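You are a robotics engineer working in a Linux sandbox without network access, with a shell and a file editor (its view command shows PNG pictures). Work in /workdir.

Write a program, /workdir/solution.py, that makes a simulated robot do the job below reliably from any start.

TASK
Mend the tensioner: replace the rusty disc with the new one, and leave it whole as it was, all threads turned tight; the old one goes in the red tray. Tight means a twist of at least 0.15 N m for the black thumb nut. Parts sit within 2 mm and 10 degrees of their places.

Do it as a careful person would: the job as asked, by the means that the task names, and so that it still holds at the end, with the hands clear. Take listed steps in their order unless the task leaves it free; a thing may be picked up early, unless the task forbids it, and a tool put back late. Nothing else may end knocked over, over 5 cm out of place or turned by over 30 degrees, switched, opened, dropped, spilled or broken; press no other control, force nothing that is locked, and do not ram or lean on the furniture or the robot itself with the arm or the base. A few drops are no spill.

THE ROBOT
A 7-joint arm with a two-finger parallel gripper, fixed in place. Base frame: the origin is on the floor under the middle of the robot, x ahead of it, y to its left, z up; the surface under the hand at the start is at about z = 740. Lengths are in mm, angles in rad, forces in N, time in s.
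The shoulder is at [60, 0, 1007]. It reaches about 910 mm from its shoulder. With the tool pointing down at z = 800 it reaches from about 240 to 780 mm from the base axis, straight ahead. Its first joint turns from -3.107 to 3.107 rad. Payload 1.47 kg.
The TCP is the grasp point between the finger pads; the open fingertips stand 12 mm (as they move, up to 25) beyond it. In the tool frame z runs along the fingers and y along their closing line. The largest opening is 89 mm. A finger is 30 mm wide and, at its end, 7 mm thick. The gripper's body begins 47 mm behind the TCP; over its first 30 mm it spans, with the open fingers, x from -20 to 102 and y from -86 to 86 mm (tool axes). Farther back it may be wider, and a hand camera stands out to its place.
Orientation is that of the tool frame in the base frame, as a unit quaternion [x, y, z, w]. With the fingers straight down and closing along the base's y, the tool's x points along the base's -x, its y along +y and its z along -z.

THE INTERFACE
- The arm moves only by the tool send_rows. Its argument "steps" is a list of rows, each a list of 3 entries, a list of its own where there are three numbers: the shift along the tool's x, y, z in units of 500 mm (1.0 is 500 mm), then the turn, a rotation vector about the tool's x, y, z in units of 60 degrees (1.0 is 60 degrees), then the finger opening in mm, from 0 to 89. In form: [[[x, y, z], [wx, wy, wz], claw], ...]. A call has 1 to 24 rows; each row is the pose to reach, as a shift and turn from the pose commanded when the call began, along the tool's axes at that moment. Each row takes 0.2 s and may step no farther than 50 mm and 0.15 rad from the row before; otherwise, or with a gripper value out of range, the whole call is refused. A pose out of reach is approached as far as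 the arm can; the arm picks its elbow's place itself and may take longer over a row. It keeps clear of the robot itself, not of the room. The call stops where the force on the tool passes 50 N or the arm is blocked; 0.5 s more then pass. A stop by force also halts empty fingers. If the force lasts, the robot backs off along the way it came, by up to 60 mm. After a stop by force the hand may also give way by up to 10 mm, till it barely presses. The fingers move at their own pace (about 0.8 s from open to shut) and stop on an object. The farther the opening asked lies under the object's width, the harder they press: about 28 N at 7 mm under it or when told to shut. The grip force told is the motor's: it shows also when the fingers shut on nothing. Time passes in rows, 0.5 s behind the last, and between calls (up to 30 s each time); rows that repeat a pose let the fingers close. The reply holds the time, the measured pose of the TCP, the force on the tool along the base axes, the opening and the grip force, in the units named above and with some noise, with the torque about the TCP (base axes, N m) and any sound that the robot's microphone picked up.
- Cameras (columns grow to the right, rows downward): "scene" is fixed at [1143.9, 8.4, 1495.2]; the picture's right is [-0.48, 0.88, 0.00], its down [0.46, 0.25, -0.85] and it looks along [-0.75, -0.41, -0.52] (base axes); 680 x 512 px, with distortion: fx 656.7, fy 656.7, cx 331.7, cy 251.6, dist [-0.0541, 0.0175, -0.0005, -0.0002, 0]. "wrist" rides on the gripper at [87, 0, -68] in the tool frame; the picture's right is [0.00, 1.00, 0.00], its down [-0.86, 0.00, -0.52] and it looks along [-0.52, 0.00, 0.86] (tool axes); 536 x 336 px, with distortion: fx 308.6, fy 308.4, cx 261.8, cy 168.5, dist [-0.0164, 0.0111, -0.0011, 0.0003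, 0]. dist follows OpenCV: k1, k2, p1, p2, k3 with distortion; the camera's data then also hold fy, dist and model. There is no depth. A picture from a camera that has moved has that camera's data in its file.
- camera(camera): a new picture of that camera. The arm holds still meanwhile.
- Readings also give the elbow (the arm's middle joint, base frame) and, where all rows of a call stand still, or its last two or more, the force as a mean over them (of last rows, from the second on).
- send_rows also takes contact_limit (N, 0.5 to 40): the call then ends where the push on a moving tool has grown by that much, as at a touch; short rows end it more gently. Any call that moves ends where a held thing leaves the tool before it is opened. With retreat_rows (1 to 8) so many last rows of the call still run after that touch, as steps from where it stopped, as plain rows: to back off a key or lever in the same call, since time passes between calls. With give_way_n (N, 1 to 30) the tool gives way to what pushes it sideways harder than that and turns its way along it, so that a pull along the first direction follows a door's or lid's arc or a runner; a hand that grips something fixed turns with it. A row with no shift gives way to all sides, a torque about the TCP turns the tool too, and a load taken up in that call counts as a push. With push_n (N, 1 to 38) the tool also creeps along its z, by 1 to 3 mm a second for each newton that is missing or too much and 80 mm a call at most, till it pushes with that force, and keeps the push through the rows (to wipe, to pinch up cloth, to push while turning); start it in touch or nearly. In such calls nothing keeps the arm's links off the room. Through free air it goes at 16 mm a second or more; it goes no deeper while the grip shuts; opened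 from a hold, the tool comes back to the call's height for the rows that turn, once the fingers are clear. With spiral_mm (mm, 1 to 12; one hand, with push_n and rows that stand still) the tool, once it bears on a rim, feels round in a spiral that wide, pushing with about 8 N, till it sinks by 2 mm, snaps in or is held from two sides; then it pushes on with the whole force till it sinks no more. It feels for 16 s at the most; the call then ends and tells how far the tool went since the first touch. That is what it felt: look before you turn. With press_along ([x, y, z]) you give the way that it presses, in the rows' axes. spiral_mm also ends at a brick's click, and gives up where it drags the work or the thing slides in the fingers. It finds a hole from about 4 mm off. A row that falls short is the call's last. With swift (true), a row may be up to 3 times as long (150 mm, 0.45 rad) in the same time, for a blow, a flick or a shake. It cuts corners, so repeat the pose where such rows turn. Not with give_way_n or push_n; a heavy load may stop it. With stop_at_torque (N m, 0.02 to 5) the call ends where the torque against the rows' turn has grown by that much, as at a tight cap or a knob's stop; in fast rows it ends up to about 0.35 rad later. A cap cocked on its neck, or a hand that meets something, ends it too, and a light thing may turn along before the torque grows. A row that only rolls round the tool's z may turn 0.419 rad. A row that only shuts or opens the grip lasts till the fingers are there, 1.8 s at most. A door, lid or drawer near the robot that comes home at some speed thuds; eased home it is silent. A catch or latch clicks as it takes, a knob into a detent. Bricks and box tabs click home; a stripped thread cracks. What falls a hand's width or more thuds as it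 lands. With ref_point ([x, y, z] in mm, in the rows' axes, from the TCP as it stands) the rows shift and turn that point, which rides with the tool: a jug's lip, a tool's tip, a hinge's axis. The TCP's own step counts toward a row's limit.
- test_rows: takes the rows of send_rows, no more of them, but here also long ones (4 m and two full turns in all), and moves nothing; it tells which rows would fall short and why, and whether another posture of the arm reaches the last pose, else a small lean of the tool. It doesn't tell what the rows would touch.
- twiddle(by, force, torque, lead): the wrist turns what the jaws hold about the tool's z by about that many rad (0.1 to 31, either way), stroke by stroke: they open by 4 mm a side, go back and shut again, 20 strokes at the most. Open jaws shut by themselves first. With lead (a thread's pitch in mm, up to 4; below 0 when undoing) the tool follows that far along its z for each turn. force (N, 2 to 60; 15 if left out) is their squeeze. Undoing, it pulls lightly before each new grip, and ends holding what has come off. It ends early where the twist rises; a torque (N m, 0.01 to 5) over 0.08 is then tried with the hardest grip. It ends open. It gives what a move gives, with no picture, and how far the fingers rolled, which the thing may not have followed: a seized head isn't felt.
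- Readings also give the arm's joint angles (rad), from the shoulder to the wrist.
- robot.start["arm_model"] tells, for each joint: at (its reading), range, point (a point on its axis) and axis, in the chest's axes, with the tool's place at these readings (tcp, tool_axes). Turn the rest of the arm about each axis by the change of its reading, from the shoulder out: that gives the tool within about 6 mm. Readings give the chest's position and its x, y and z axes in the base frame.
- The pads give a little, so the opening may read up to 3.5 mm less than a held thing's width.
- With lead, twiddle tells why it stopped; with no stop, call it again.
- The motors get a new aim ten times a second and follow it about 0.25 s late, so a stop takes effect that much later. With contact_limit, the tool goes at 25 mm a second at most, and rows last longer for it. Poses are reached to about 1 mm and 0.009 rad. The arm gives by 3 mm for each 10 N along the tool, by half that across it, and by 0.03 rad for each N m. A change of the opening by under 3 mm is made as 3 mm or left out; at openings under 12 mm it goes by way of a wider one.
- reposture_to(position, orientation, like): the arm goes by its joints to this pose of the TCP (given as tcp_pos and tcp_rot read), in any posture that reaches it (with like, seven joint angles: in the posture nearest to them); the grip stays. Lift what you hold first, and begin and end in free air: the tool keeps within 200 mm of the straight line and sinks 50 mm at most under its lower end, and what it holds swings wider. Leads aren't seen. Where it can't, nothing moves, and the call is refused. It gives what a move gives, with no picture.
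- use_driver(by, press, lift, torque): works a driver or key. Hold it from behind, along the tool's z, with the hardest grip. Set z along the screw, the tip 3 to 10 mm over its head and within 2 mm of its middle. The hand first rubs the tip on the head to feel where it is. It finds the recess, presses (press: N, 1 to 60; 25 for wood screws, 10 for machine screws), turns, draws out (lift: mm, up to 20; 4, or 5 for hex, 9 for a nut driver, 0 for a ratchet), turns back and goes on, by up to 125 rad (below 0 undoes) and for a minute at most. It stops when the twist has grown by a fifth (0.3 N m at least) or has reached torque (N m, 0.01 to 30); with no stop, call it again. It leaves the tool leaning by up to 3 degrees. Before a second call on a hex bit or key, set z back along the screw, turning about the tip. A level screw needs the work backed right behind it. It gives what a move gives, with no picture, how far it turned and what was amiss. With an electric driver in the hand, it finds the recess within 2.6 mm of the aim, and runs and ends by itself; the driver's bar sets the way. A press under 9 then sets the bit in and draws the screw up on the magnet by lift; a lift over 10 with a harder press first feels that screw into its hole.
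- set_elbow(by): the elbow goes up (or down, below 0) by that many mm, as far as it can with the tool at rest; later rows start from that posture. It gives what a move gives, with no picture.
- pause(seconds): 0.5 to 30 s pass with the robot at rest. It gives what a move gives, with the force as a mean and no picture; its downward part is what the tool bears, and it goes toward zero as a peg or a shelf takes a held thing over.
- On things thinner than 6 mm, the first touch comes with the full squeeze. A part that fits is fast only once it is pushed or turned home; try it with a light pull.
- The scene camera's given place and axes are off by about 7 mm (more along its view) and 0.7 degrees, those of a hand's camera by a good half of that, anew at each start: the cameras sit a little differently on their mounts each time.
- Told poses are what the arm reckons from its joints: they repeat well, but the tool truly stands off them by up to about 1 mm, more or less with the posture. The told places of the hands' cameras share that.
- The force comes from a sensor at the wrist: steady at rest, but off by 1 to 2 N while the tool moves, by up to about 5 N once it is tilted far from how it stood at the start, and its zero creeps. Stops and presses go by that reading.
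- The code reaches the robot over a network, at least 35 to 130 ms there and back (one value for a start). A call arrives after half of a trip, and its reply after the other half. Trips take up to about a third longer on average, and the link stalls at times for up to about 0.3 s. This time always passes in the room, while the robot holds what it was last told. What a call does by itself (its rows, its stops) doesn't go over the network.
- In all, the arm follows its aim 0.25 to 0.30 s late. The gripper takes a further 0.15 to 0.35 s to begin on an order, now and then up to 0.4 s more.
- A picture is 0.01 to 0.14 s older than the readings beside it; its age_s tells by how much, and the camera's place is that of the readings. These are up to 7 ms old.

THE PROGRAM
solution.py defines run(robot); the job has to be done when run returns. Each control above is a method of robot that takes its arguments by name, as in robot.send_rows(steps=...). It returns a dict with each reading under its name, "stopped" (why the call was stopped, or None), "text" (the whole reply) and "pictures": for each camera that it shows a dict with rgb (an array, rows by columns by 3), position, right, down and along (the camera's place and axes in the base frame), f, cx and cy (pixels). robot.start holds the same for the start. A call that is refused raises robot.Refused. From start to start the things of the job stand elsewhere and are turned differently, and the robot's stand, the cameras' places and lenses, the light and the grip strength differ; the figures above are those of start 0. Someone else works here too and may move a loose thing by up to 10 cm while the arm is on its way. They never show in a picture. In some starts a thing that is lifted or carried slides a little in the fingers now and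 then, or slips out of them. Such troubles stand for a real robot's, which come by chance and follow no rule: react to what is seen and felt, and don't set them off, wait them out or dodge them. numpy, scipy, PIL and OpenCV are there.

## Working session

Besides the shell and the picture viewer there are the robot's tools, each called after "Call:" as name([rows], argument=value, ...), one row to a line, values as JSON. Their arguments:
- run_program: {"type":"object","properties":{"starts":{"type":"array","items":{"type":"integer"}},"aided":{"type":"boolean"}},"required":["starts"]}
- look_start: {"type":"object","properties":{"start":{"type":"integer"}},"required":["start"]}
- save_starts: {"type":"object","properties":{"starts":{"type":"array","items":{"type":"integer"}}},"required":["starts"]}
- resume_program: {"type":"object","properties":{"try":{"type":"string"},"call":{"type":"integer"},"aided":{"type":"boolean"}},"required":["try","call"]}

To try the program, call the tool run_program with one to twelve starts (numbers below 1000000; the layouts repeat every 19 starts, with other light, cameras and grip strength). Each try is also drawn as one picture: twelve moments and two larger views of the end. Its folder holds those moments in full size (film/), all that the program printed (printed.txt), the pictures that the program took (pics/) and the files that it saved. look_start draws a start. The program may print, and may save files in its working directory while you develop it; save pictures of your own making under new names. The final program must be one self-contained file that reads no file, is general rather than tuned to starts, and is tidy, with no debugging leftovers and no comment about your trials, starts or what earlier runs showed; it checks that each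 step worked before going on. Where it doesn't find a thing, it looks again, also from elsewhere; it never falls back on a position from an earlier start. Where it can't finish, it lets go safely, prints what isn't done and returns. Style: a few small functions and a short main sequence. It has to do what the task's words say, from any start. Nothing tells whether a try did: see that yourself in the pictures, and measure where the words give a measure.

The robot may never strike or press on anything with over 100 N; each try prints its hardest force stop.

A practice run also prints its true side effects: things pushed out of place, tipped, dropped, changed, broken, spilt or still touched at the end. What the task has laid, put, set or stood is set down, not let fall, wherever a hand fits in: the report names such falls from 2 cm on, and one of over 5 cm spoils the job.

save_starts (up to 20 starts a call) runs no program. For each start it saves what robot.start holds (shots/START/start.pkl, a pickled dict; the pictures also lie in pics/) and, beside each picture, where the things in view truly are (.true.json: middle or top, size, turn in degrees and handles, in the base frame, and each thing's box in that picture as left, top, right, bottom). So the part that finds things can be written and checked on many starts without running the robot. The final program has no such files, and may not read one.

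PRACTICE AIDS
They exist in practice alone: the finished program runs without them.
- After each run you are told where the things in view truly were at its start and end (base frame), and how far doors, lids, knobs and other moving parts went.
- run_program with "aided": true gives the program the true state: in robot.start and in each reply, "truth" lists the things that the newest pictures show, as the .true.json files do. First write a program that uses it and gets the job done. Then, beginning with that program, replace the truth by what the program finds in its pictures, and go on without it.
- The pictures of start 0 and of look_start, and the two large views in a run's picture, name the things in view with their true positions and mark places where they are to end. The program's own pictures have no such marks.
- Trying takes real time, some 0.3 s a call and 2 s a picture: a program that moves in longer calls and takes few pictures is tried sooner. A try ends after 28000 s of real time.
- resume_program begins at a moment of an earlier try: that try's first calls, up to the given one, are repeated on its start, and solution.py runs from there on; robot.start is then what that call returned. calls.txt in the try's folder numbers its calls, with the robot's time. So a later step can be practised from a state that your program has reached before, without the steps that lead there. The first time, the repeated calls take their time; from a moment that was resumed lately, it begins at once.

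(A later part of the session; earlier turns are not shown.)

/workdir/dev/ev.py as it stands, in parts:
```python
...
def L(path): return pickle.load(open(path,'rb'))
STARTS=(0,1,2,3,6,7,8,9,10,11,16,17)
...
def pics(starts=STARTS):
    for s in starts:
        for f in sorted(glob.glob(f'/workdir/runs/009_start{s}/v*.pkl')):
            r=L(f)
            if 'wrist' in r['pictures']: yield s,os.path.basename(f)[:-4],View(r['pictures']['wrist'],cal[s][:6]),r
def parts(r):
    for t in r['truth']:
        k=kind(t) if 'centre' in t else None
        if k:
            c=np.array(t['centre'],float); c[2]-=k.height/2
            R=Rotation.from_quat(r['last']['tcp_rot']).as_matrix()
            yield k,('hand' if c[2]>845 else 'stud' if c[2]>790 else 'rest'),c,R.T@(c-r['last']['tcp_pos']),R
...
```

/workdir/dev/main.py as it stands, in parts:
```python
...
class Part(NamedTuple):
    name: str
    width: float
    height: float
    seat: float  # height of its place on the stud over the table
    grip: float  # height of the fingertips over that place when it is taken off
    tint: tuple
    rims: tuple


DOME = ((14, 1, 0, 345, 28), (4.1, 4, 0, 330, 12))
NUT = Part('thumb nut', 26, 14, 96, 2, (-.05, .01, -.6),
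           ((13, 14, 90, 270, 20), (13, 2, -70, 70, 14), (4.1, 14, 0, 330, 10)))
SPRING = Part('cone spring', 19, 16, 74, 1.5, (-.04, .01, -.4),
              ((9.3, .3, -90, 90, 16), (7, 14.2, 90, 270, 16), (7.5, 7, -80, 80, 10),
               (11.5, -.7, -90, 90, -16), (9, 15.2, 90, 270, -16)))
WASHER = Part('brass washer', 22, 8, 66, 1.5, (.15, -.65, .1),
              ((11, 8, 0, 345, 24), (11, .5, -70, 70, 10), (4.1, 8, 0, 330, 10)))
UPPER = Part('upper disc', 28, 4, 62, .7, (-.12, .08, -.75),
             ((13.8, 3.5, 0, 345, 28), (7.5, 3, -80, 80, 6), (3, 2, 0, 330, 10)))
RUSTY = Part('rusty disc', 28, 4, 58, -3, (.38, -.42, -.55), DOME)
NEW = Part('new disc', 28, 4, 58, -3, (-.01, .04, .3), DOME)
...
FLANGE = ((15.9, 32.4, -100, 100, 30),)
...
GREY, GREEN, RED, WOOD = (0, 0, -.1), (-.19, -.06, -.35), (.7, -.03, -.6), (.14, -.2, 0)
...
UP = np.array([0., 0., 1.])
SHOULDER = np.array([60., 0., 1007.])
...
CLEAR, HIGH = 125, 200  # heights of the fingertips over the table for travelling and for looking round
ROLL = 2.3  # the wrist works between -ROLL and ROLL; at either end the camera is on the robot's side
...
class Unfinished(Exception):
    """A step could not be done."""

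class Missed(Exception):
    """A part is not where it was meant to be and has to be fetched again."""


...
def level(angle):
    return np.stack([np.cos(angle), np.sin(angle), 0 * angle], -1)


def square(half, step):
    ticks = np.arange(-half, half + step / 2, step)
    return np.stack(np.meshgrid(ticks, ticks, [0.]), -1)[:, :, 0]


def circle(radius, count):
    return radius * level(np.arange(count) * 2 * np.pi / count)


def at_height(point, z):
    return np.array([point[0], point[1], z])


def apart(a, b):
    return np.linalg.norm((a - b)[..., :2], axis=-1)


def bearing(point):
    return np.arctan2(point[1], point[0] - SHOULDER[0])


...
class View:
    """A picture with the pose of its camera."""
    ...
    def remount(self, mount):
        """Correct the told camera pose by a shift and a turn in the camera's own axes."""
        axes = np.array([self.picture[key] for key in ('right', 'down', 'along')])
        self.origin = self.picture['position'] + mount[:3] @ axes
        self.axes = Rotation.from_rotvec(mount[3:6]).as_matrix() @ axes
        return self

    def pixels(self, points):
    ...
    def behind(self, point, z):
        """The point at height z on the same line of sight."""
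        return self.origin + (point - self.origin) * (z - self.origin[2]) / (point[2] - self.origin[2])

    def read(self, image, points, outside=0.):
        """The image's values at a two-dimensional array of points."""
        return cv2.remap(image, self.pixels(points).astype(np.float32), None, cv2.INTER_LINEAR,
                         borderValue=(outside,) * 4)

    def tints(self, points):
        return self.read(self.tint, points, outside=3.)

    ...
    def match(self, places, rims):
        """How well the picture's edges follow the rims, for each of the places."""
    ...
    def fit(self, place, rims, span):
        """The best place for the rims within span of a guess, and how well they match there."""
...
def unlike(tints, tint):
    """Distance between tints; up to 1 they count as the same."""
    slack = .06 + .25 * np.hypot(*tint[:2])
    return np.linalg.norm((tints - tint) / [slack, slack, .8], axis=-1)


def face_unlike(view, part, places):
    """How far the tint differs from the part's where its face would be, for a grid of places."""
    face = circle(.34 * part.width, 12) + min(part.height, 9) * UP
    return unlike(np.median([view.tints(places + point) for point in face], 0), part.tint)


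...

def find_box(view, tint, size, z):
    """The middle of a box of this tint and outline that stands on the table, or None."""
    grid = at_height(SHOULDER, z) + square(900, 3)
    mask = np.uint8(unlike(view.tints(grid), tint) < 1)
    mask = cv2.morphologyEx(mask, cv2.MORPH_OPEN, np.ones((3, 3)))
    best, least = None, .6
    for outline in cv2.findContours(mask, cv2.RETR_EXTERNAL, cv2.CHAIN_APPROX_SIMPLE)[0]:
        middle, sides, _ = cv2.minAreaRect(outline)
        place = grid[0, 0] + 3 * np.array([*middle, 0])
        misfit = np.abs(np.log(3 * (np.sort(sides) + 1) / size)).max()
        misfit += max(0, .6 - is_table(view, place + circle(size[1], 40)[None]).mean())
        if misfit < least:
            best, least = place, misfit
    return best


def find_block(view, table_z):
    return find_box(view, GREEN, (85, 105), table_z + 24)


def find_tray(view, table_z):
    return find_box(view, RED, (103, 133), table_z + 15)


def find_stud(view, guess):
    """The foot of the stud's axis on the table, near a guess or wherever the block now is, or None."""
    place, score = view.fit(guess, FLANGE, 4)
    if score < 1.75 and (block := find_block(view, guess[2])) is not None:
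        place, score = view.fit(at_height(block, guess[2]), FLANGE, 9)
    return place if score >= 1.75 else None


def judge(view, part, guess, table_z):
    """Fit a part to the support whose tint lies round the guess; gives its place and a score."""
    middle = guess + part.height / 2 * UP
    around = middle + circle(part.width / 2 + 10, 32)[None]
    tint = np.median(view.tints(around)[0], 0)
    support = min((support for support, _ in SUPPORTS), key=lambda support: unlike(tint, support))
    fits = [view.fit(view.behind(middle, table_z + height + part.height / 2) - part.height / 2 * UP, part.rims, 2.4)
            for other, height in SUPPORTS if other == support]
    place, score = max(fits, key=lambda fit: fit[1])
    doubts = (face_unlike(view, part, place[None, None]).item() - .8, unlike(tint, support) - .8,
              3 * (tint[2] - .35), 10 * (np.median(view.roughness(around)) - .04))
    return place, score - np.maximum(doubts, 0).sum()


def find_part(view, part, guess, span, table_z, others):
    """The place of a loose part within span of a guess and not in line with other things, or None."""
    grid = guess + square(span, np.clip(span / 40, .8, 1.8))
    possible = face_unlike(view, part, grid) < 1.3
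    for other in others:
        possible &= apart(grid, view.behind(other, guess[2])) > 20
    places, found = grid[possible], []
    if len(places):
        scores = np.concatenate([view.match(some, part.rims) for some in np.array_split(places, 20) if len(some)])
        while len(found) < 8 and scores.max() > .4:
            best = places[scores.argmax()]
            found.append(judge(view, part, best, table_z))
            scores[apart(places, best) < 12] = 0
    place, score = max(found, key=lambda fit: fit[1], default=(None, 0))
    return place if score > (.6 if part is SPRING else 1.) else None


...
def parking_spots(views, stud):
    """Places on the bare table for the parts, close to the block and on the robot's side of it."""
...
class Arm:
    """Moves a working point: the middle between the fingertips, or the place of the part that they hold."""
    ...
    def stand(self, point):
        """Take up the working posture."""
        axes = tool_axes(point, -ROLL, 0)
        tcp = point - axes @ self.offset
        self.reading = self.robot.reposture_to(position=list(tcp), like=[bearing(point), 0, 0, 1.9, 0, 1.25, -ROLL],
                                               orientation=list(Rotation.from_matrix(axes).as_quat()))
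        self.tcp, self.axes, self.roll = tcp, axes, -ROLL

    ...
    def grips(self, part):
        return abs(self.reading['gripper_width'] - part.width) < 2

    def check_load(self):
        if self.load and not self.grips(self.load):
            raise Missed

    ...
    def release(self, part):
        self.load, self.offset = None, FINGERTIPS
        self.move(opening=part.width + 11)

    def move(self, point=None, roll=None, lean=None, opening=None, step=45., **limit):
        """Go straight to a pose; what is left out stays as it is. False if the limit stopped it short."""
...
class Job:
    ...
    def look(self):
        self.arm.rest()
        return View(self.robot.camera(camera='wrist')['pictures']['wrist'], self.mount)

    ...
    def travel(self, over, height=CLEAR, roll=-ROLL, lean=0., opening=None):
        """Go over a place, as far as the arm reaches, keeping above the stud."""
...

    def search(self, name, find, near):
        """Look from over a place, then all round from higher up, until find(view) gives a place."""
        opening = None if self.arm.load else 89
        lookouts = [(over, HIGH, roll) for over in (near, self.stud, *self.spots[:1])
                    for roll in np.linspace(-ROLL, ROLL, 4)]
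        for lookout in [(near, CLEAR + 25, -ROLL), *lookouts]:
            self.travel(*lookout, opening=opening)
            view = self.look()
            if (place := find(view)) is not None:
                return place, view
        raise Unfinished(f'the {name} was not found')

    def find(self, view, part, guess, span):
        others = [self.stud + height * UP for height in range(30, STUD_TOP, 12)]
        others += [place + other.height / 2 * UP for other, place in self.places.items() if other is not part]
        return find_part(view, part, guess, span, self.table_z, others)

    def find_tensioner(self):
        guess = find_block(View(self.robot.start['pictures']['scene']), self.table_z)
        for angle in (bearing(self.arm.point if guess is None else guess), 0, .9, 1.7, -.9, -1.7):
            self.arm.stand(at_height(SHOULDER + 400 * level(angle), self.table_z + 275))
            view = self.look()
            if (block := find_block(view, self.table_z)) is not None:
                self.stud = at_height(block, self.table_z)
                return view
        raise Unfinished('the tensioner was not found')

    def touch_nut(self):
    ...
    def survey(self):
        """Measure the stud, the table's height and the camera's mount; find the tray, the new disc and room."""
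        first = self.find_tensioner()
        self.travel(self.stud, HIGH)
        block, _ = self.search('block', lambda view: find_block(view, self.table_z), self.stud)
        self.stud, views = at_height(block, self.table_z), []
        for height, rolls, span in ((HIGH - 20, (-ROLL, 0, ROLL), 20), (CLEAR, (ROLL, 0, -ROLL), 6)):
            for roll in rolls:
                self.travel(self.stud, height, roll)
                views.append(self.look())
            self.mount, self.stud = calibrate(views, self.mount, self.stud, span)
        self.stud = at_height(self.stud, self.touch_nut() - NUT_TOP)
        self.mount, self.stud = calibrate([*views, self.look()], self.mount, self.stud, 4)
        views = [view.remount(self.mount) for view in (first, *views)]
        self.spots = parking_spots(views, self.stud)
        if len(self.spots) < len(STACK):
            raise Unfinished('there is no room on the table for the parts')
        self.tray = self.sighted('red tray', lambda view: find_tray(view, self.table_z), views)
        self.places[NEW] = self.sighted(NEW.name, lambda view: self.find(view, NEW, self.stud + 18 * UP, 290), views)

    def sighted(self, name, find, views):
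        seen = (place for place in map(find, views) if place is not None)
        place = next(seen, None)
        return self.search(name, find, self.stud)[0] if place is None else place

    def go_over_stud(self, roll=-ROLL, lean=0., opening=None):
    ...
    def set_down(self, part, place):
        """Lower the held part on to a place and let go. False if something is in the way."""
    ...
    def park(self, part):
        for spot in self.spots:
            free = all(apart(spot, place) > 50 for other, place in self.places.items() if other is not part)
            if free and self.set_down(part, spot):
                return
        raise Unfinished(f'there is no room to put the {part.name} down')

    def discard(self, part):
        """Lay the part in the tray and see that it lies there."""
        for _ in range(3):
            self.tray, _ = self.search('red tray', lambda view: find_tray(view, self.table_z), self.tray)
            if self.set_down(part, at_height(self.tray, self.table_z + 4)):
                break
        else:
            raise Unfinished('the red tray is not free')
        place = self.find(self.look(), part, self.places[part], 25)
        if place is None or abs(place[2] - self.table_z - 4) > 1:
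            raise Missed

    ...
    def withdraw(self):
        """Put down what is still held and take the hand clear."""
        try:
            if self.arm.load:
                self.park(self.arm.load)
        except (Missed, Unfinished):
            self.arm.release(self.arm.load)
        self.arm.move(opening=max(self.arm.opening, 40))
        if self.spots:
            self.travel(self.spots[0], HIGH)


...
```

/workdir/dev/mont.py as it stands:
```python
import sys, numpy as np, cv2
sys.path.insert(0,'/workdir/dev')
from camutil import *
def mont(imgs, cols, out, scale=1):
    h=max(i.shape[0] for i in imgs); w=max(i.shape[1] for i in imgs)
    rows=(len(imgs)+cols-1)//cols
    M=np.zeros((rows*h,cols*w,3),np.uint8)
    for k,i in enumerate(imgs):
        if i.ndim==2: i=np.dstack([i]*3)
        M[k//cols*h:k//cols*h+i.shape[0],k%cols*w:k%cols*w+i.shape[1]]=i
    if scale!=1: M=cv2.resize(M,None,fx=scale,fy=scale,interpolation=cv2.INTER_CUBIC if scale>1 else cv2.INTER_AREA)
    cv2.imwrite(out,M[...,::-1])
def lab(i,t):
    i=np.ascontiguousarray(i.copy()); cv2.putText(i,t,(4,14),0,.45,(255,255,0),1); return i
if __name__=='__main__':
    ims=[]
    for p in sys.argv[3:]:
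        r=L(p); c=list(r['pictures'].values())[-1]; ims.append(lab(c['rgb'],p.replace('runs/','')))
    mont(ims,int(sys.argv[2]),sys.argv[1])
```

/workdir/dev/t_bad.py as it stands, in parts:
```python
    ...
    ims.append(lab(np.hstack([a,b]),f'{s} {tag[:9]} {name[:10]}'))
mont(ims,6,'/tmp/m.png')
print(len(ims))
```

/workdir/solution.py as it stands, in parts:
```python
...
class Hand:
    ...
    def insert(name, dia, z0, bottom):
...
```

```bash
cd /workdir/dev; python - <<'EOF'
import re
s=open('main.py').read()
s=s.replace("""    tint: tuple
    rims: tuple
""","""    tint: tuple
    rims: tuple
    rough: float = 0.  # the least roughness of its face in a picture
""")
s=s.replace("""               (11.5, -.7, -90, 90, -16), (9, 15.2, 90, 270, -16)))""","""               (11.5, -.7, -90, 90, -16), (9, 15.2, 90, 270, -16)), rough=.07)""")
s=s.replace('''    """How far the tint differs from the part's where its face would be, for a grid of places."""
    face = circle(.34 * part.width, 12) + min(part.height, 9) * UP
    return unlike(np.median([view.tints(places + point) for point in face], 0), part.tint)
''','''    """How far the picture differs from the part's looks where its face would be, for a grid of places."""
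    face = [places + point for point in circle(.34 * part.width, 12) + min(part.height, 9) * UP]
    tint, rough = (np.median([read(points) for points in face], 0) for read in (view.tints, view.roughness))
    return unlike(tint, part.tint) + 30 * np.maximum(part.rough - rough, 0)
''')
s=s.replace("""    place, score = max(fits, key=lambda fit: fit[1])
    doubts""","""    place, score = max(fits, key=lambda fit: fit[1] - .025 * abs(fit[0][2] - guess[2]))
    doubts""")
s=s.replace("apart(grid, view.behind(other, guess[2])) > 20","apart(grid, view.behind(other, guess[2] + part.height / 2)) > 20")
open('main.py','w').write(s)
EOF
cat > t_conf.py <<'EOF'
from ev import *
import main
res={}
for s,tag,v,r in pics():
    if not any(k in tag for k in ('stud','tray','newfar','newnear','repick','end','lost','overpark')): continue
    for k,w,c,_,_ in parts(r):
        if w!='rest': continue
        px=v.pixels(c+k.height/2*UP); dist=np.linalg.norm(c-v.origin)
        if not(30<px[0]<506 and 30<px[1]<306) or dist>270: continue
        if px[1]>190 and 150<px[0]<380 and dist>200: continue
        for m in (NUT,SPRING,WASHER,UPPER,RUSTY,NEW):
            g=v.behind(c+k.height/2*UP,c[2]+m.height/2)-m.height/2*UP
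            grid=g+square(14,1.)
            pl=grid[face_unlike(v,m,grid)<1.3]
            sc=-1
            if len(pl):
                scores=v.match(pl,m.rims)
                for n in range(3):
                    b=pl[scores.argmax()]; sc=max(sc,judge(v,m,b,740)[1]); scores[apart(pl,b)<6]=0
            res.setdefault((k.name,m.name,'near' if dist<205 else 'far'),[]).append(sc)
for key in sorted(res):
    x=np.array(res[key])
    if x.max()>.3: print(key,len(x),np.percentile(x,[0,10,50,90,100]).round(2))
EOF
timeout 570 python t_conf.py
```

```text
('brass washer', 'brass washer', 'far') 21 [1.36 1.46 1.52 1.58 1.62]
('brass washer', 'brass washer', 'near') 18 [1.49 1.52 1.59 1.75 1.76]
('brass washer', 'rusty disc', 'far') 21 [-1.   -1.    0.26  0.34  0.41]
('brass washer', 'thumb nut', 'far') 21 [-1.   -0.4   0.1   0.25  0.33]
('cone spring', 'cone spring', 'far') 29 [0.57 0.6  0.72 0.92 1.17]
('cone spring', 'cone spring', 'near') 21 [0.65 0.72 0.82 1.03 1.14]
('cone spring', 'new disc', 'far') 29 [0.55 0.58 0.66 0.76 0.84]
('cone spring', 'new disc', 'near') 21 [0.48 0.56 0.69 0.78 0.81]
('cone spring', 'thumb nut', 'far') 29 [0.51 0.54 0.59 0.65 0.69]
('cone spring', 'thumb nut', 'near') 21 [0.52 0.54 0.61 0.68 0.7 ]
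('cone spring', 'upper disc', 'far') 29 [-1.    0.04  0.19  0.27  0.38]
('cone spring', 'upper disc', 'near') 21 [0.07 0.18 0.31 0.35 0.47]
('new disc', 'cone spring', 'far') 29 [0.15 0.23 0.57 0.63 0.66]
('new disc', 'cone spring', 'near') 11 [0.45 0.45 0.6  0.68 0.73]
('new disc', 'new disc', 'far') 29 [1.48 1.61 1.69 1.88 1.96]
('new disc', 'new disc', 'near') 11 [1.8  1.82 1.84 1.9  1.92]
('new disc', 'thumb nut', 'far') 29 [0.52 0.66 0.8  0.93 1.76]
('new disc', 'thumb nut', 'near') 11 [0.58 0.65 0.78 0.97 1.72]
('new disc', 'upper disc', 'far') 29 [-1.   -1.    0.15  0.56  0.64]
('rusty disc', 'rusty disc', 'far') 14 [1.19 1.21 1.29 1.41 1.42]
('thumb nut', 'cone spring', 'far') 28 [-0.17 -0.05  0.28  0.43  0.64]
('thumb nut', 'cone spring', 'near') 18 [-0.42 -0.16  0.13  0.39  0.42]
('thumb nut', 'new disc', 'far') 28 [-0.18 -0.05  0.09  0.96  1.44]
('thumb nut', 'thumb nut', 'far') 28 [1.63 1.7  1.8  1.91 1.97]
('thumb nut', 'thumb nut', 'near') 18 [1.38 1.52 1.63 1.76 1.86]
('thumb nut', 'upper disc', 'far') 28 [0.95 1.12 1.28 1.44 1.51]
('thumb nut', 'upper disc', 'near') 18 [0.92 0.94 1.09 1.24 1.37]
('upper disc', 'cone spring', 'far') 11 [-1.   -0.16  0.2   0.3   0.35]
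('upper disc', 'cone spring', 'near') 11 [-0.12 -0.04  0.12  0.41  0.49]
('upper disc', 'new disc', 'far') 11 [-0.59 -0.2   0.19  0.5   0.57]
('upper disc', 'thumb nut', 'far') 11 [-0.63  0.45  0.8   1.21  1.28]
('upper disc', 'thumb nut', 'near') 11 [0.41 0.7  0.84 1.1  1.1 ]
('upper disc', 'upper disc', 'far') 11 [0.26 1.28 1.81 1.99 2.02]
('upper disc', 'upper disc', 'near') 11 [-1.    1.72  1.85  1.91  2.02]
```

```bash
cd /workdir; df -h . /tmp | cat; du -sh runs; ls runs/009_start0/pics | head -5; cat runs/009_start0/calls.txt | head -5; grep -h "grip" runs/009_start*/log.txt | awk '{for(i=1;i<=NF;i++) if($i=="w") print $1,$2,$(i+1)}' | sort | uniq -c | awk '{print $2,$3,$4}' | awk '{printf "%s; ", $0}' | cut -c1-1500
```

```text
Filesystem      Size  Used Avail Use% Mounted on
/dev/vda        252G  2.1G   80G   3% /
/dev/vda        252G  2.1G   80G   3% /
718M	runs
000_scene.json
000_scene.png
000_wrist.json
000_wrist.png
004_wrist.json
1 6.3 s reposture_to
2 8.0 s send_rows
3 8.0 s camera
4 9.2 s send_rows
5 9.2 s camera
grip new 27.5; grip new 27.6; grip new 27.9; grip new 28.0; grip new 28.1; grip rusty 27.5; grip rusty 27.6; grip rusty 27.7; grip rusty 28.1; grip t 15.1; grip t 15.2; grip t 16.8; grip t 19.0; grip t 19.1; grip t 19.2; grip t 21.9; grip t 22.0; grip t 22.1; grip t 22.3; grip t 22.4; grip t 25.5; grip t 25.7; grip t 25.9; grip t 26.0; grip t 27.5; grip t 27.6; grip t 27.7; grip t 28.1; regrip t 25.5; regrip t 25.7; regrip t 25.9; regrip t 26.0; regrip t 26.1; 
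```

```bash
cd /workdir/dev; python - <<'EOF'
s=open('main.py').read()
def rep(a,b,n=1):
    global s
    assert s.count(a)==n,(a,s.count(a))
    s=s.replace(a,b)
rep("class Missed(Exception):","class Missed(Unfinished):")
rep('''def find_box(view, tint, size, z):
    """The middle of a box of this tint and outline that stands on the table, or None."""
    grid = at_height(SHOULDER, z) + square(900, 3)
''','''def find_box(view, tint, size, guess, span):
    """The middle of a box of this tint and outline that stands on the table within span of a guess, or None."""
    grid = guess + square(span + size[1], 3)
''')
rep("        if misfit < least:\n","        if misfit < least and apart(place, guess) < span:\n")
rep('''def find_block(view, table_z):
    return find_box(view, GREEN, (85, 105), table_z + 24)


def find_tray(view, table_z):
    return find_box(view, RED, (103, 133), table_z + 15)
''','''def find_block(view, guess, span=150):
    """The middle of the block's underside; the guess lies on the table too."""
    place = find_box(view, GREEN, (85, 105), guess + 24 * UP, span)
    return None if place is None else place - 24 * UP


def find_tray(view, guess, span):
    """The middle of the tray's floor; the guess lies on the table."""
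    place = find_box(view, RED, (103, 133), guess + 15 * UP, span)
    return None if place is None else place - 11 * UP
''')
rep('''(block := find_block(view, guess[2])) is not None:
        place, score = view.fit(at_height(block, guess[2]), FLANGE, 9)''','''(block := find_block(view, guess)) is not None:
        place, score = view.fit(block, FLANGE, 9)''')
rep('''        guess = find_block(View(self.robot.start['pictures']['scene']), self.table_z)
        for angle in (bearing(self.arm.point if guess is None else guess), 0, .9, 1.7, -.9, -1.7):
            self.arm.stand(at_height(SHOULDER + 400 * level(angle), self.table_z + 275))
            view = self.look()
            if (block := find_block(view, self.table_z)) is not None:
                self.stud = at_height(block, self.table_z)
                return view
        raise Unfinished('the tensioner was not found')
''','''        """Look for the block where the scene camera shows it, or else all round; gives the view of it."""
        middle = at_height(SHOULDER, self.table_z)
        lookouts = [(middle + 500 * level(angle), 330) for angle in (0, .8, 1.6, -.8, -1.6)]
        if (guess := find_block(View(self.robot.start['pictures']['scene']), middle, 800)) is not None:
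            lookouts.insert(0, (guess, 150))
        for guess, span in lookouts:
            self.arm.stand(middle + 400 * level(bearing(guess)) + 275 * UP)
            view = self.look()
            if (block := find_block(view, guess, span)) is not None:
                self.stud = block
                return view
        raise Unfinished('the tensioner was not found')
''')
rep('''        self.travel(self.stud, HIGH)
        block, _ = self.search('block', lambda view: find_block(view, self.table_z), self.stud)
        self.stud, views = at_height(block, self.table_z), []
''','''        self.stud, _ = self.search('block', lambda view: find_block(view, self.stud), self.stud, HIGH - 20)
        views = []
''')
rep("    def search(self, name, find, near):","    def search(self, name, find, near, height=CLEAR + 25):")
rep("[(near, CLEAR + 25, -ROLL), *lookouts]","[(near, height, -ROLL), *lookouts]")
rep("lambda view: find_tray(view, self.table_z), views)","lambda view: find_tray(view, self.stud, 400), views)")
rep('''            self.tray, _ = self.search('red tray', lambda view: find_tray(view, self.table_z), self.tray)
            if self.set_down(part, at_height(self.tray, self.table_z + 4)):
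''','''            near = at_height(self.tray, self.table_z)
            self.tray, _ = self.search('red tray', lambda view: find_tray(view, near, 200), near)
            if self.set_down(part, self.tray):
''')
rep("abs(place[2] - self.table_z - 4) > 1","abs(place[2] - self.tray[2]) > 1")
rep('''        if self.load and not self.grips(self.load):
            raise Missed''','''        if self.load and self.reading['gripper_width'] < self.load.width - 8:
            raise Missed(f'the {self.load.name} has slipped')''')
rep('''        try:
            if self.arm.load:
                self.park(self.arm.load)
        except (Missed, Unfinished):
            self.arm.release(self.arm.load)
        self.arm.move(opening=max(self.arm.opening, 40))
''','''        if part := self.arm.load:
            try:
                self.park(part)
            except Unfinished:
                self.arm.release(part)
        self.arm.move(opening=max(self.arm.opening, 40))
''')
open('main.py','w').write(s)
EOF
cat > debug.py <<'EOF'


# ---- development tracing ----
import pickle as _pk, time as _time, traceback as _tb
np.set_printoptions(precision=1, suppress=True, linewidth=200)
_LOG = open('log.txt', 'w'); _S = dict(depth=0, n=0, last=None, truth={}, job=None, t=0)
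def _log(*a): print('%6.1f' % _S['t'], '  ' * _S['depth'], *a, file=_LOG, flush=True)
def _f(x):
    if isinstance(x, Part): return x.name
    if isinstance(x, (View, Job, Arm)) or callable(x): return '.'
    if isinstance(x, (tuple, list)): return '(' + ','.join(_f(y) for y in x[:8]) + ')'
    if isinstance(x, (float, np.floating)): return '%.2f' % x
    if isinstance(x, np.ndarray): return str(x) if x.size < 9 else 'arr'
    return str(x)[:40]
def _trace(fn, name):
    def w(*a, **k):
        _log('>', name, ' '.join(_f(x) for x in a if _f(x) != '.'), *[f'{q}={_f(v)}' for q, v in k.items()]); _S['depth'] += 1; t = _time.process_time()
        try: r = fn(*a, **k)
        except Exception as e:
            _S['depth'] -= 1; _log('!', name, type(e).__name__, e); raise
        _S['depth'] -= 1
        if r is not None or name.startswith('find'): _log('<', name, _f(r), 'cpu %.1f' % (_time.process_time() - t))
        return r
    return w
for _n in list(vars(Job)):
    if callable(getattr(Job, _n)) and _n[0] != '_' and _n not in ('look', 'rise', 'find', 'travel'): setattr(Job, _n, _trace(getattr(Job, _n), _n))
for _n in ('find_block', 'find_tray', 'find_stud', 'find_part', 'parking_spots', 'clear_rolls'): globals()[_n] = _trace(globals()[_n], _n)
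_cal = calibrate
def calibrate(*a):
    m, s = _cal(*a); _log('calibrate', m[:3], np.round(m[3:] * 1000), s); return m, s
_hold = Arm.hold
def _h(self, part, place): _hold(self, part, place); _log('hold', part.name, place, 'offset', self.offset)
Arm.hold = _h
_ji = Job.__init__
def _j(self, robot): _ji(self, robot); _S['job'] = self
Job.__init__ = _j
class _Proxy:
    def __init__(s, r): s._r = r; s.start = r.start; s.Refused = r.Refused
    def __getattr__(s, name):
        def call(**k):
            _S['n'] += 1
            r = getattr(s._r, name)(**k)
            if name == 'camera':
                j = _S['job']; r2 = dict(r, last=_S['last'], mount=j.mount, stud=j.stud)
                _pk.dump(r2, open('v%03d.pkl' % _S['n'], 'wb'))
                tr = [(t['name'][:5], np.round(t['centre'], 1).tolist(), round(t['tilt'])) for t in r.get('truth', []) if 'centre' in t and t['name'][:4] in ('disc', 'rust', 'cone', 'bras', 'blac', 'gree')]
                ch = [t for t in tr if t[1:] not in _S['truth'].get(t[0], [])]
                for t in tr: _S['truth'].setdefault(t[0], []).append(t[1:])
                _log('#%d' % _S['n'], 'camera', *ch)
                return r
            _S['last'] = {q: v for q, v in r.items() if q != 'pictures'}; _S['t'] = r['time_s']
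            extra = [l[:160] for l in r['text'].split('\n') if any(q in l for q in ('sound', 'heard', 'out of reach', 'left', 'spiral', 'went'))]
            _log('#%d' % _S['n'], name[:5], len(k.get('steps', [])), *[f'{q[:7]}={v}' for q, v in k.items() if q not in ('steps', 'position', 'orientation', 'like', 'seconds')],
                 'p', np.array(r['tcp_pos']), 'F', np.array(r.get('mean force', r['ft_force'])), 'T', r['ft_torque'], 'w', r['gripper_width'], 'j', np.array(r['joint angles'])[[2, 6]], (r['stopped'] or '')[:60], *extra)
            return r
        return call
_run = run
def run(robot):
    try: _run(_Proxy(robot))
    except Exception:
        _log(_tb.format_exc()); raise
EOF
cat > mk.sh <<'EOF'
#!/bin/bash
cd /workdir
if [ "$1" = final ]; then cp dev/main.py solution.py; else cat dev/main.py dev/debug.py > solution.py; fi
python -c "import ast;ast.parse(open('solution.py').read())"
EOF
chmod +x mk.sh; ./mk.sh; cat > t_survey.py <<'EOF'
from ev import *
for s in STARTS:
    P=[(tag,v,r) for _,tag,v,r in pics([s]) if 'survey' in tag or 'cal' in tag]
    st=at_height(tr(P[1][2],'black')[0]['centre'],740)
    sc=View(L(f'/workdir/shots/{s}/start.pkl')['pictures']['scene'])
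    g=find_block(sc,at_height(SHOULDER,740),800)
    b=find_block(P[0][1].remount(np.zeros(6)),g)
    m,stud=calibrate([p[1] for p in P[1:]],np.zeros(6),b,20)
    views=[p[1].remount(m) for p in P]
    spots=parking_spots(views,stud)
    new=[c for p in P for k,w,c,_,_ in parts(p[2]) if k is NEW]
    others=[stud+h*UP for h in range(30,102,12)]
    f=[find_part(v,NEW,stud+18*UP,290,740,others) for v in views]
    tray=[t for p in P for t in p[2]['truth'] if t['name']=='red tray']
    print(s,(g-st)[:2].round(),(b-st)[:2].round(),(stud-st)[:2],'spots',len(spots),[int(apart(x,stud)) for x in spots[:5]],'new',[None if x is None else (x-new[0]).round().tolist() for x in f] if new else f,'tray',[None if (x:=find_tray(v,stud,400)) is None else int(apart(x,np.array(tray[0].get('top',tray[0].get('centre'))))) for v in views])
    im=sc.picture['rgb'].copy()
    off=sc.pixels(g)-sc.pixels(st)
    for i,x in enumerate(spots):
        u=sc.pixels(x).astype(int); cv2.putText(im,str(i),(int(u[0])-4,int(u[1])+4),0,.45,(0,0,255),1)
    u=sc.pixels(st).astype(int); im=np.pad(im,((200,200),(200,200),(0,0)))[u[1]+80:u[1]+320,u[0]+20:u[0]+380]
    globals().setdefault('ims',[]).append(lab(im,str(s)))
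mont(ims,4,'/tmp/m.png')
EOF
python t_survey.py
```

```text
0 [13. -6.] [ 1. -2.] [-1.69 -0.61] spots 8 [130, 119, 194, 179, 117] new [None, None, [-2.0, 2.0, 0.0], [-2.0, 2.0, 0.0]] tray [2, None, 12, None]
1 [-23. -11.] [-4. -1.] [0.69 0.34] spots 8 [129, 163, 118, 192, 117] new [[1.0, 3.0, 0.0], [2.0, 4.0, 0.0], None, [3.0, 1.0, 0.0]] tray [29, 8, None, None]
2 [-12. -15.] [-1. -3.] [-0.84 -0.69] spots 8 [129, 130, 128, 179, 130] new [[0.0, 2.0, 0.0], [1.0, 2.0, 0.0], None, None] tray [4, 22, 8, None]
3 [-9.  5.] [-6.  1.] [-0.81  0.24] spots 8 [136, 121, 130, 182, 193] new [[-4.0, 1.0, 0.0], [-2.0, 1.0, 0.0], None, [-2.0, -1.0, 0.0]] tray [5, 17, 11, None]
6 [ 3. 17.] [-0.  1.] [-0.51 -0.57] spots 8 [130, 117, 183, 189, 242] new [[310.0, -235.0, 12.0], None, [-1.0, -1.0, 0.0], [-1.0, -2.0, 0.0]] tray [1, 2, 2, None]
7 [  4. -16.] [-6.  2.] [-1.34  0.87] spots 8 [129, 123, 191, 177, 118] new [None, None, None, [-1.0, 3.0, 0.0]] tray [3, None, 4, None]
8 [ 3. 14.] [-1. -1.] [ 0.53 -0.71] spots 8 [129, 131, 182, 118, 116] new [[2.0, -0.0, 0.0], [1.0, -0.0, 0.0], None, None] tray [None, 19, None, None]
9 [ -6. -28.] [2. 0.] [ 1.43 -1.84] spots 8 [136, 128, 117, 187, 120] new [[-1.0, -1.0, 0.0], [-1.0, -1.0, 0.0], None, [-0.0, -2.0, 0.0]] tray [4, 2, None, None]
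10 [ 3. -1.] [-5. -4.] [-0.45 -0.38] spots 8 [129, 121, 165, 139, 191] new [[-1.0, -0.0, 0.0], [-1.0, -0.0, 0.0], None, [-1.0, -2.0, 0.0]] tray [1, 1, 6, None]
11 [-4. -5.] [ 4. -1.] [1.23 0.05] spots 8 [129, 129, 123, 128, 192] new [[2.0, 1.0, 0.0], [1.0, 1.0, 0.0], None, [1.0, 1.0, 0.0]] tray [4, None, 3, None]
16 [-3. -1.] [-0. -2.] [-0.87 -0.52] spots 8 [129, 152, 189, 191, 243] new [None, None, None, None] tray [5, 1, 7, None]
17 [20. 38.] [ 1. -2.] [-0.34 -1.06] spots 8 [138, 129, 115, 184, 117] new [[-1.0, 0.0, 0.0], [-0.0, 1.0, 0.0], None, None] tray [6, 26, None, None]
```

View /tmp/m.png

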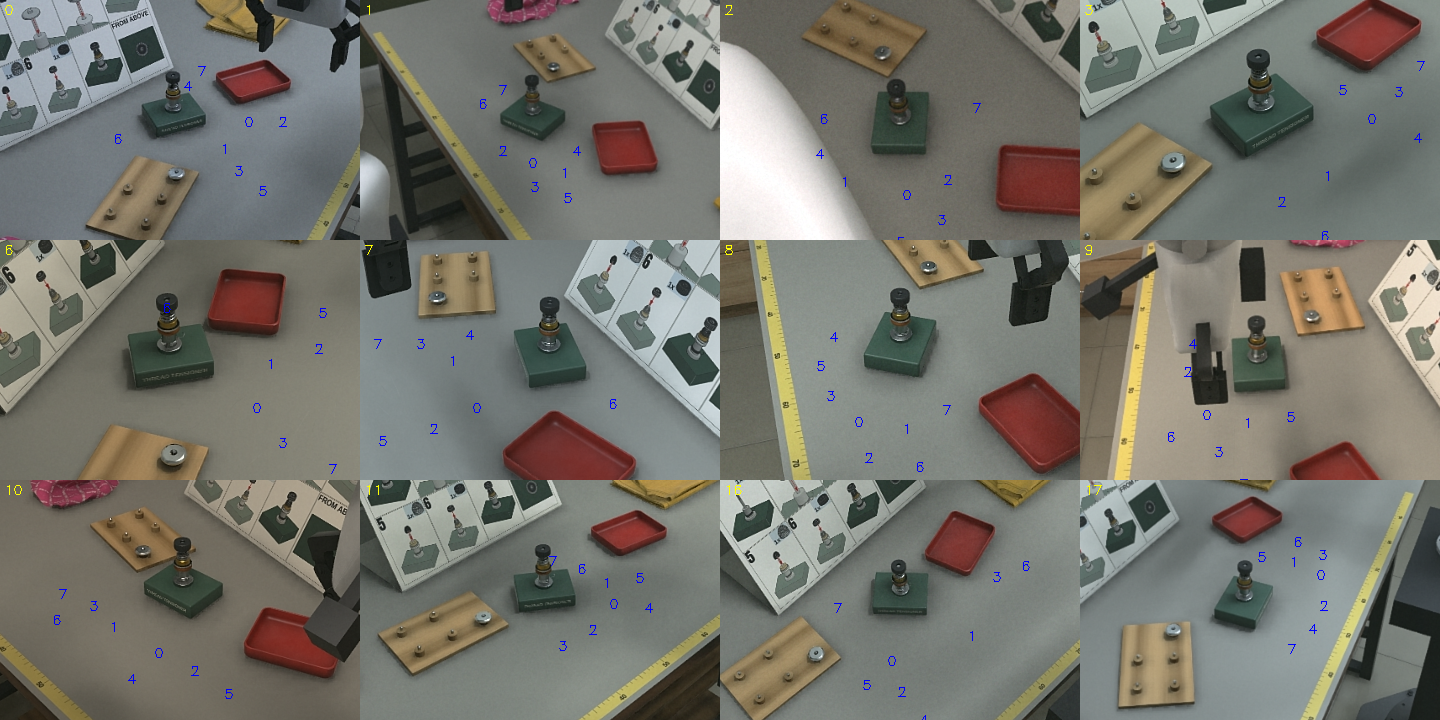

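```bash
cd /workdir/dev; python - <<'EOF'
s=open('main.py').read()
def rep(a,b,n=1):
    global s
    assert s.count(a)==n,(a,s.count(a))
    s=s.replace(a,b)
rep('''        seen = (place for place in map(find, views) if place is not None)
        place = next(seen, None)
        return self.search(name, find, self.stud)[0] if place is None else place
''','''        """The place of a thing as the nearest of the views shows it, or as a search finds it."""
        seen = [(place, view) for view in views if (place := find(view)) is not None]
        seen = seen or [self.search(name, find, self.stud)]
        return min(seen, key=lambda sighting: np.linalg.norm(sighting[0] - sighting[1].origin))[0]
''')
open('main.py','w').write(s)
EOF
./mk.sh
```

```text
(no output)
```

Call:
run_program(starts=[0,6,7,16], aided=true)

```text
start 0: the program ran to its end; ended at 441 s after 303 calls; force stops 0; side effects: none; picture: runs/012_start0/film.png
truly, at the start (base frame, mm): green service block middle [277.0, -511.0, 791.0], turned 143.0 degrees; disc middle [422.0, -419.0, 760.0], turned 8.0 degrees; disc middle [277.0, -511.0, 804.0], turned 143.0 degrees; brass pressure washer middle [277.0, -511.0, 810.0], turned 143.0 degrees; cone spring middle [277.0, -511.0, 822.0], turned 143.0 degrees; black thumb nut middle [277.0, -511.0, 837.0], turned 143.0 degrees; rusty disc middle [277.0, -511.0, 800.0], turned 143.0 degrees; red tray top [94.0, -430.0, 744.0], turned 146.0 degrees; peg board middle [486.0, -440.0, 752.0], turned -172.0 degrees
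truly, at the end (base frame, mm): green service block middle [277.0, -511.0, 791.0], turned 143.0 degrees; disc middle [277.0, -511.0, 800.0], turned 55.0 degrees; disc middle [277.0, -511.0, 804.0], turned 144.0 degrees; brass pressure washer middle [277.0, -511.0, 810.0], turned 143.0 degrees; cone spring middle [277.0, -511.0, 822.0], turned 143.0 degrees; black thumb nut middle [239.0, -386.0, 747.0], turned -1.0 degrees; rusty disc middle [93.0, -430.0, 746.0], turned 126.0 degrees; red tray top [94.0, -430.0, 744.0], turned 146.0 degrees; red tray middle [94.0, -430.0, 751.0], turned 146.0 degrees; peg board middle [486.0, -440.0, 752.0], turned -172.0 degrees; tensioner leaflet middle [284.0, -780.0, 873.0], turned 167.0 degrees
Stopped: the cone spring is out of reach. Not done: put on the cone spring, put on the thumb nut, tighten the thumb nut, check the height of the stack.

start 6: the program ran to its end; ended at 486 s after 329 calls; force stops 0; side effects: none; picture: runs/012_start6/film.png
truly, at the start (base frame, mm): green service block middle [556.0, 282.0, 791.0], turned -138.0 degrees; disc middle [463.0, 423.0, 760.0], turned 101.0 degrees; disc middle [556.0, 282.0, 804.0], turned -138.0 degrees; brass pressure washer middle [556.0, 282.0, 810.0], turned -138.0 degrees; cone spring middle [556.0, 282.0, 822.0], turned -138.0 degrees; black thumb nut middle [556.0, 282.0, 837.0], turned -138.0 degrees; rusty disc middle [556.0, 282.0, 800.0], turned -138.0 degrees; red tray top [521.0, 124.0, 744.0], turned -71.0 degrees; red tray middle [521.0, 124.0, 751.0], turned -71.0 degrees; yellow t-shirt middle [622.0, -194.0, 748.0], its own corners (two of the hem, then the upper outer ends) [[688.0, -73.0, 742.0], [681.0, -74.0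, 756.0], [759.0, -174.0, 749.0], [768.0, -185.0, 750.0]], the middle of its top edge [526.0, -97.0, 763.0], 32% lying open; tensioner leaflet middle [795.0, 254.0, 873.0], turned -84.0 degrees
truly, at the end (base frame, mm): green service block middle [556.0, 282.0, 791.0], turned -138.0 degrees; disc middle [556.0, 282.0, 800.0], turned -28.0 degrees; disc middle [556.0, 282.0, 804.0], turned -138.0 degrees; brass pressure washer middle [556.0, 282.0, 810.0], turned -137.0 degrees; cone spring middle [556.0, 282.0, 822.0], turned -131.0 degrees; black thumb nut middle [426.0, 247.0, 747.0], turned 79.0 degrees; rusty disc middle [521.0, 124.0, 746.0], turned -151.0 degrees; red tray top [521.0, 124.0, 744.0], turned -71.0 degrees; red tray middle [521.0, 124.0, 751.0], turned -71.0 degrees; peg board middle [481.0, 488.0, 752.0], turned -79.0 degrees
Stopped: the cone spring is out of reach. Not done: put on the cone spring, put on the thumb nut, tighten the thumb nut, check the height of the stack.

start 7: the program ran to its end; ended at 424 s after 283 calls; force stops 0; side effects: none; picture: runs/012_start7/film.png
truly, at the start (base frame, mm): green service block middle [623.0, 146.0, 791.0], turned -104.0 degrees; disc middle [531.0, 345.0, 760.0], turned 69.0 degrees; disc middle [623.0, 146.0, 804.0], turned -104.0 degrees; brass pressure washer middle [623.0, 146.0, 810.0], turned -104.0 degrees; cone spring middle [623.0, 146.0, 822.0], turned -104.0 degrees; black thumb nut middle [623.0, 146.0, 837.0], turned -104.0 degrees; rusty disc middle [623.0, 146.0, 800.0], turned -104.0 degrees; red tray top [551.0, -34.0, 744.0], turned -69.0 degrees; red tray middle [551.0, -34.0, 751.0], turned -69.0 degrees
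truly, at the end (base frame, mm): green service block middle [623.0, 146.0, 791.0], turned -104.0 degrees; disc middle [623.0, 147.0, 800.0], turned 130.0 degrees; disc middle [623.0, 147.0, 804.0], turned -104.0 degrees; brass pressure washer middle [623.0, 147.0, 810.0], turned -72.0 degrees; cone spring middle [622.0, 147.0, 822.0], turned -104.0 degrees; black thumb nut middle [496.0, 115.0, 747.0], turned 112.0 degrees; rusty disc middle [552.0, -35.0, 746.0], turned -122.0 degrees; red tray top [551.0, -34.0, 744.0], turned -69.0 degrees; red tray middle [551.0, -34.0, 751.0], turned -69.0 degrees; tensioner leaflet middle [827.0, 69.0, 873.0], turned -87.0 degrees; peg board middle [581.0, 391.0, 752.0], turned -111.0 degrees
Stopped: the cone spring is out of reach. Not done: put on the cone spring, put on the thumb nut, tighten the thumb nut, check the height of the stack.

start 16: the program ran to its end; ended at 412 s after 269 calls; force stops 0; side effects: none; picture: runs/012_start16/film.png
truly, at the start (base frame, mm): green service block middle [195.0, -468.0, 791.0], turned 135.0 degrees; disc middle [388.0, -473.0, 760.0], turned 0.0 degrees; disc middle [195.0, -468.0, 804.0], turned 135.0 degrees; brass pressure washer middle [195.0, -468.0, 810.0], turned 135.0 degrees; cone spring middle [195.0, -468.0, 822.0], turned 135.0 degrees; black thumb nut middle [195.0, -468.0, 837.0], turned 135.0 degrees; rusty disc middle [195.0, -468.0, 800.0], turned 135.0 degrees; red tray top [28.0, -479.0, 744.0], turned -161.0 degrees; red tray middle [28.0, -479.0, 751.0], turned -161.0 degrees; yellow t-shirt middle [-244.0, -572.0, 748.0], its own corners (two of the hem, then the upper outer ends) [[-123.0, -638.0, 742.0], [-125.0, -631.0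, 756.0], [-225.0, -709.0, 749.0], [-235.0, -718.0, 750.0]], the middle of its top edge [-147.0, -476.0, 763.0], 32% lying open; tensioner leaflet middle [190.0, -713.0, 873.0], turned -173.0 degrees
truly, at the end (base frame, mm): green service block middle [194.0, -468.0, 791.0], turned 135.0 degrees; disc middle [195.0, -468.0, 800.0], turned 47.0 degrees; disc middle [195.0, -469.0, 804.0], turned 136.0 degrees; brass pressure washer middle [194.0, -468.0, 810.0], turned 135.0 degrees; cone spring middle [194.0, -468.0, 822.0], turned 135.0 degrees; black thumb nut middle [167.0, -340.0, 747.0], turned -10.0 degrees; rusty disc middle [27.0, -480.0, 746.0], turned 117.0 degrees; red tray top [28.0, -479.0, 744.0], turned -161.0 degrees; red tray middle [28.0, -479.0, 751.0], turned -161.0 degrees; peg board middle [448.0, -503.0, 752.0], turned -180.0 degrees; tensioner leaflet middle [189.0, -718.0, 873.0], turned -174.0 degrees
Stopped: row 1 steps farther than a row can; nothing moved. Not done: put on the cone spring, put on the thumb nut, tighten the thumb nut, check the height of the stack.
```

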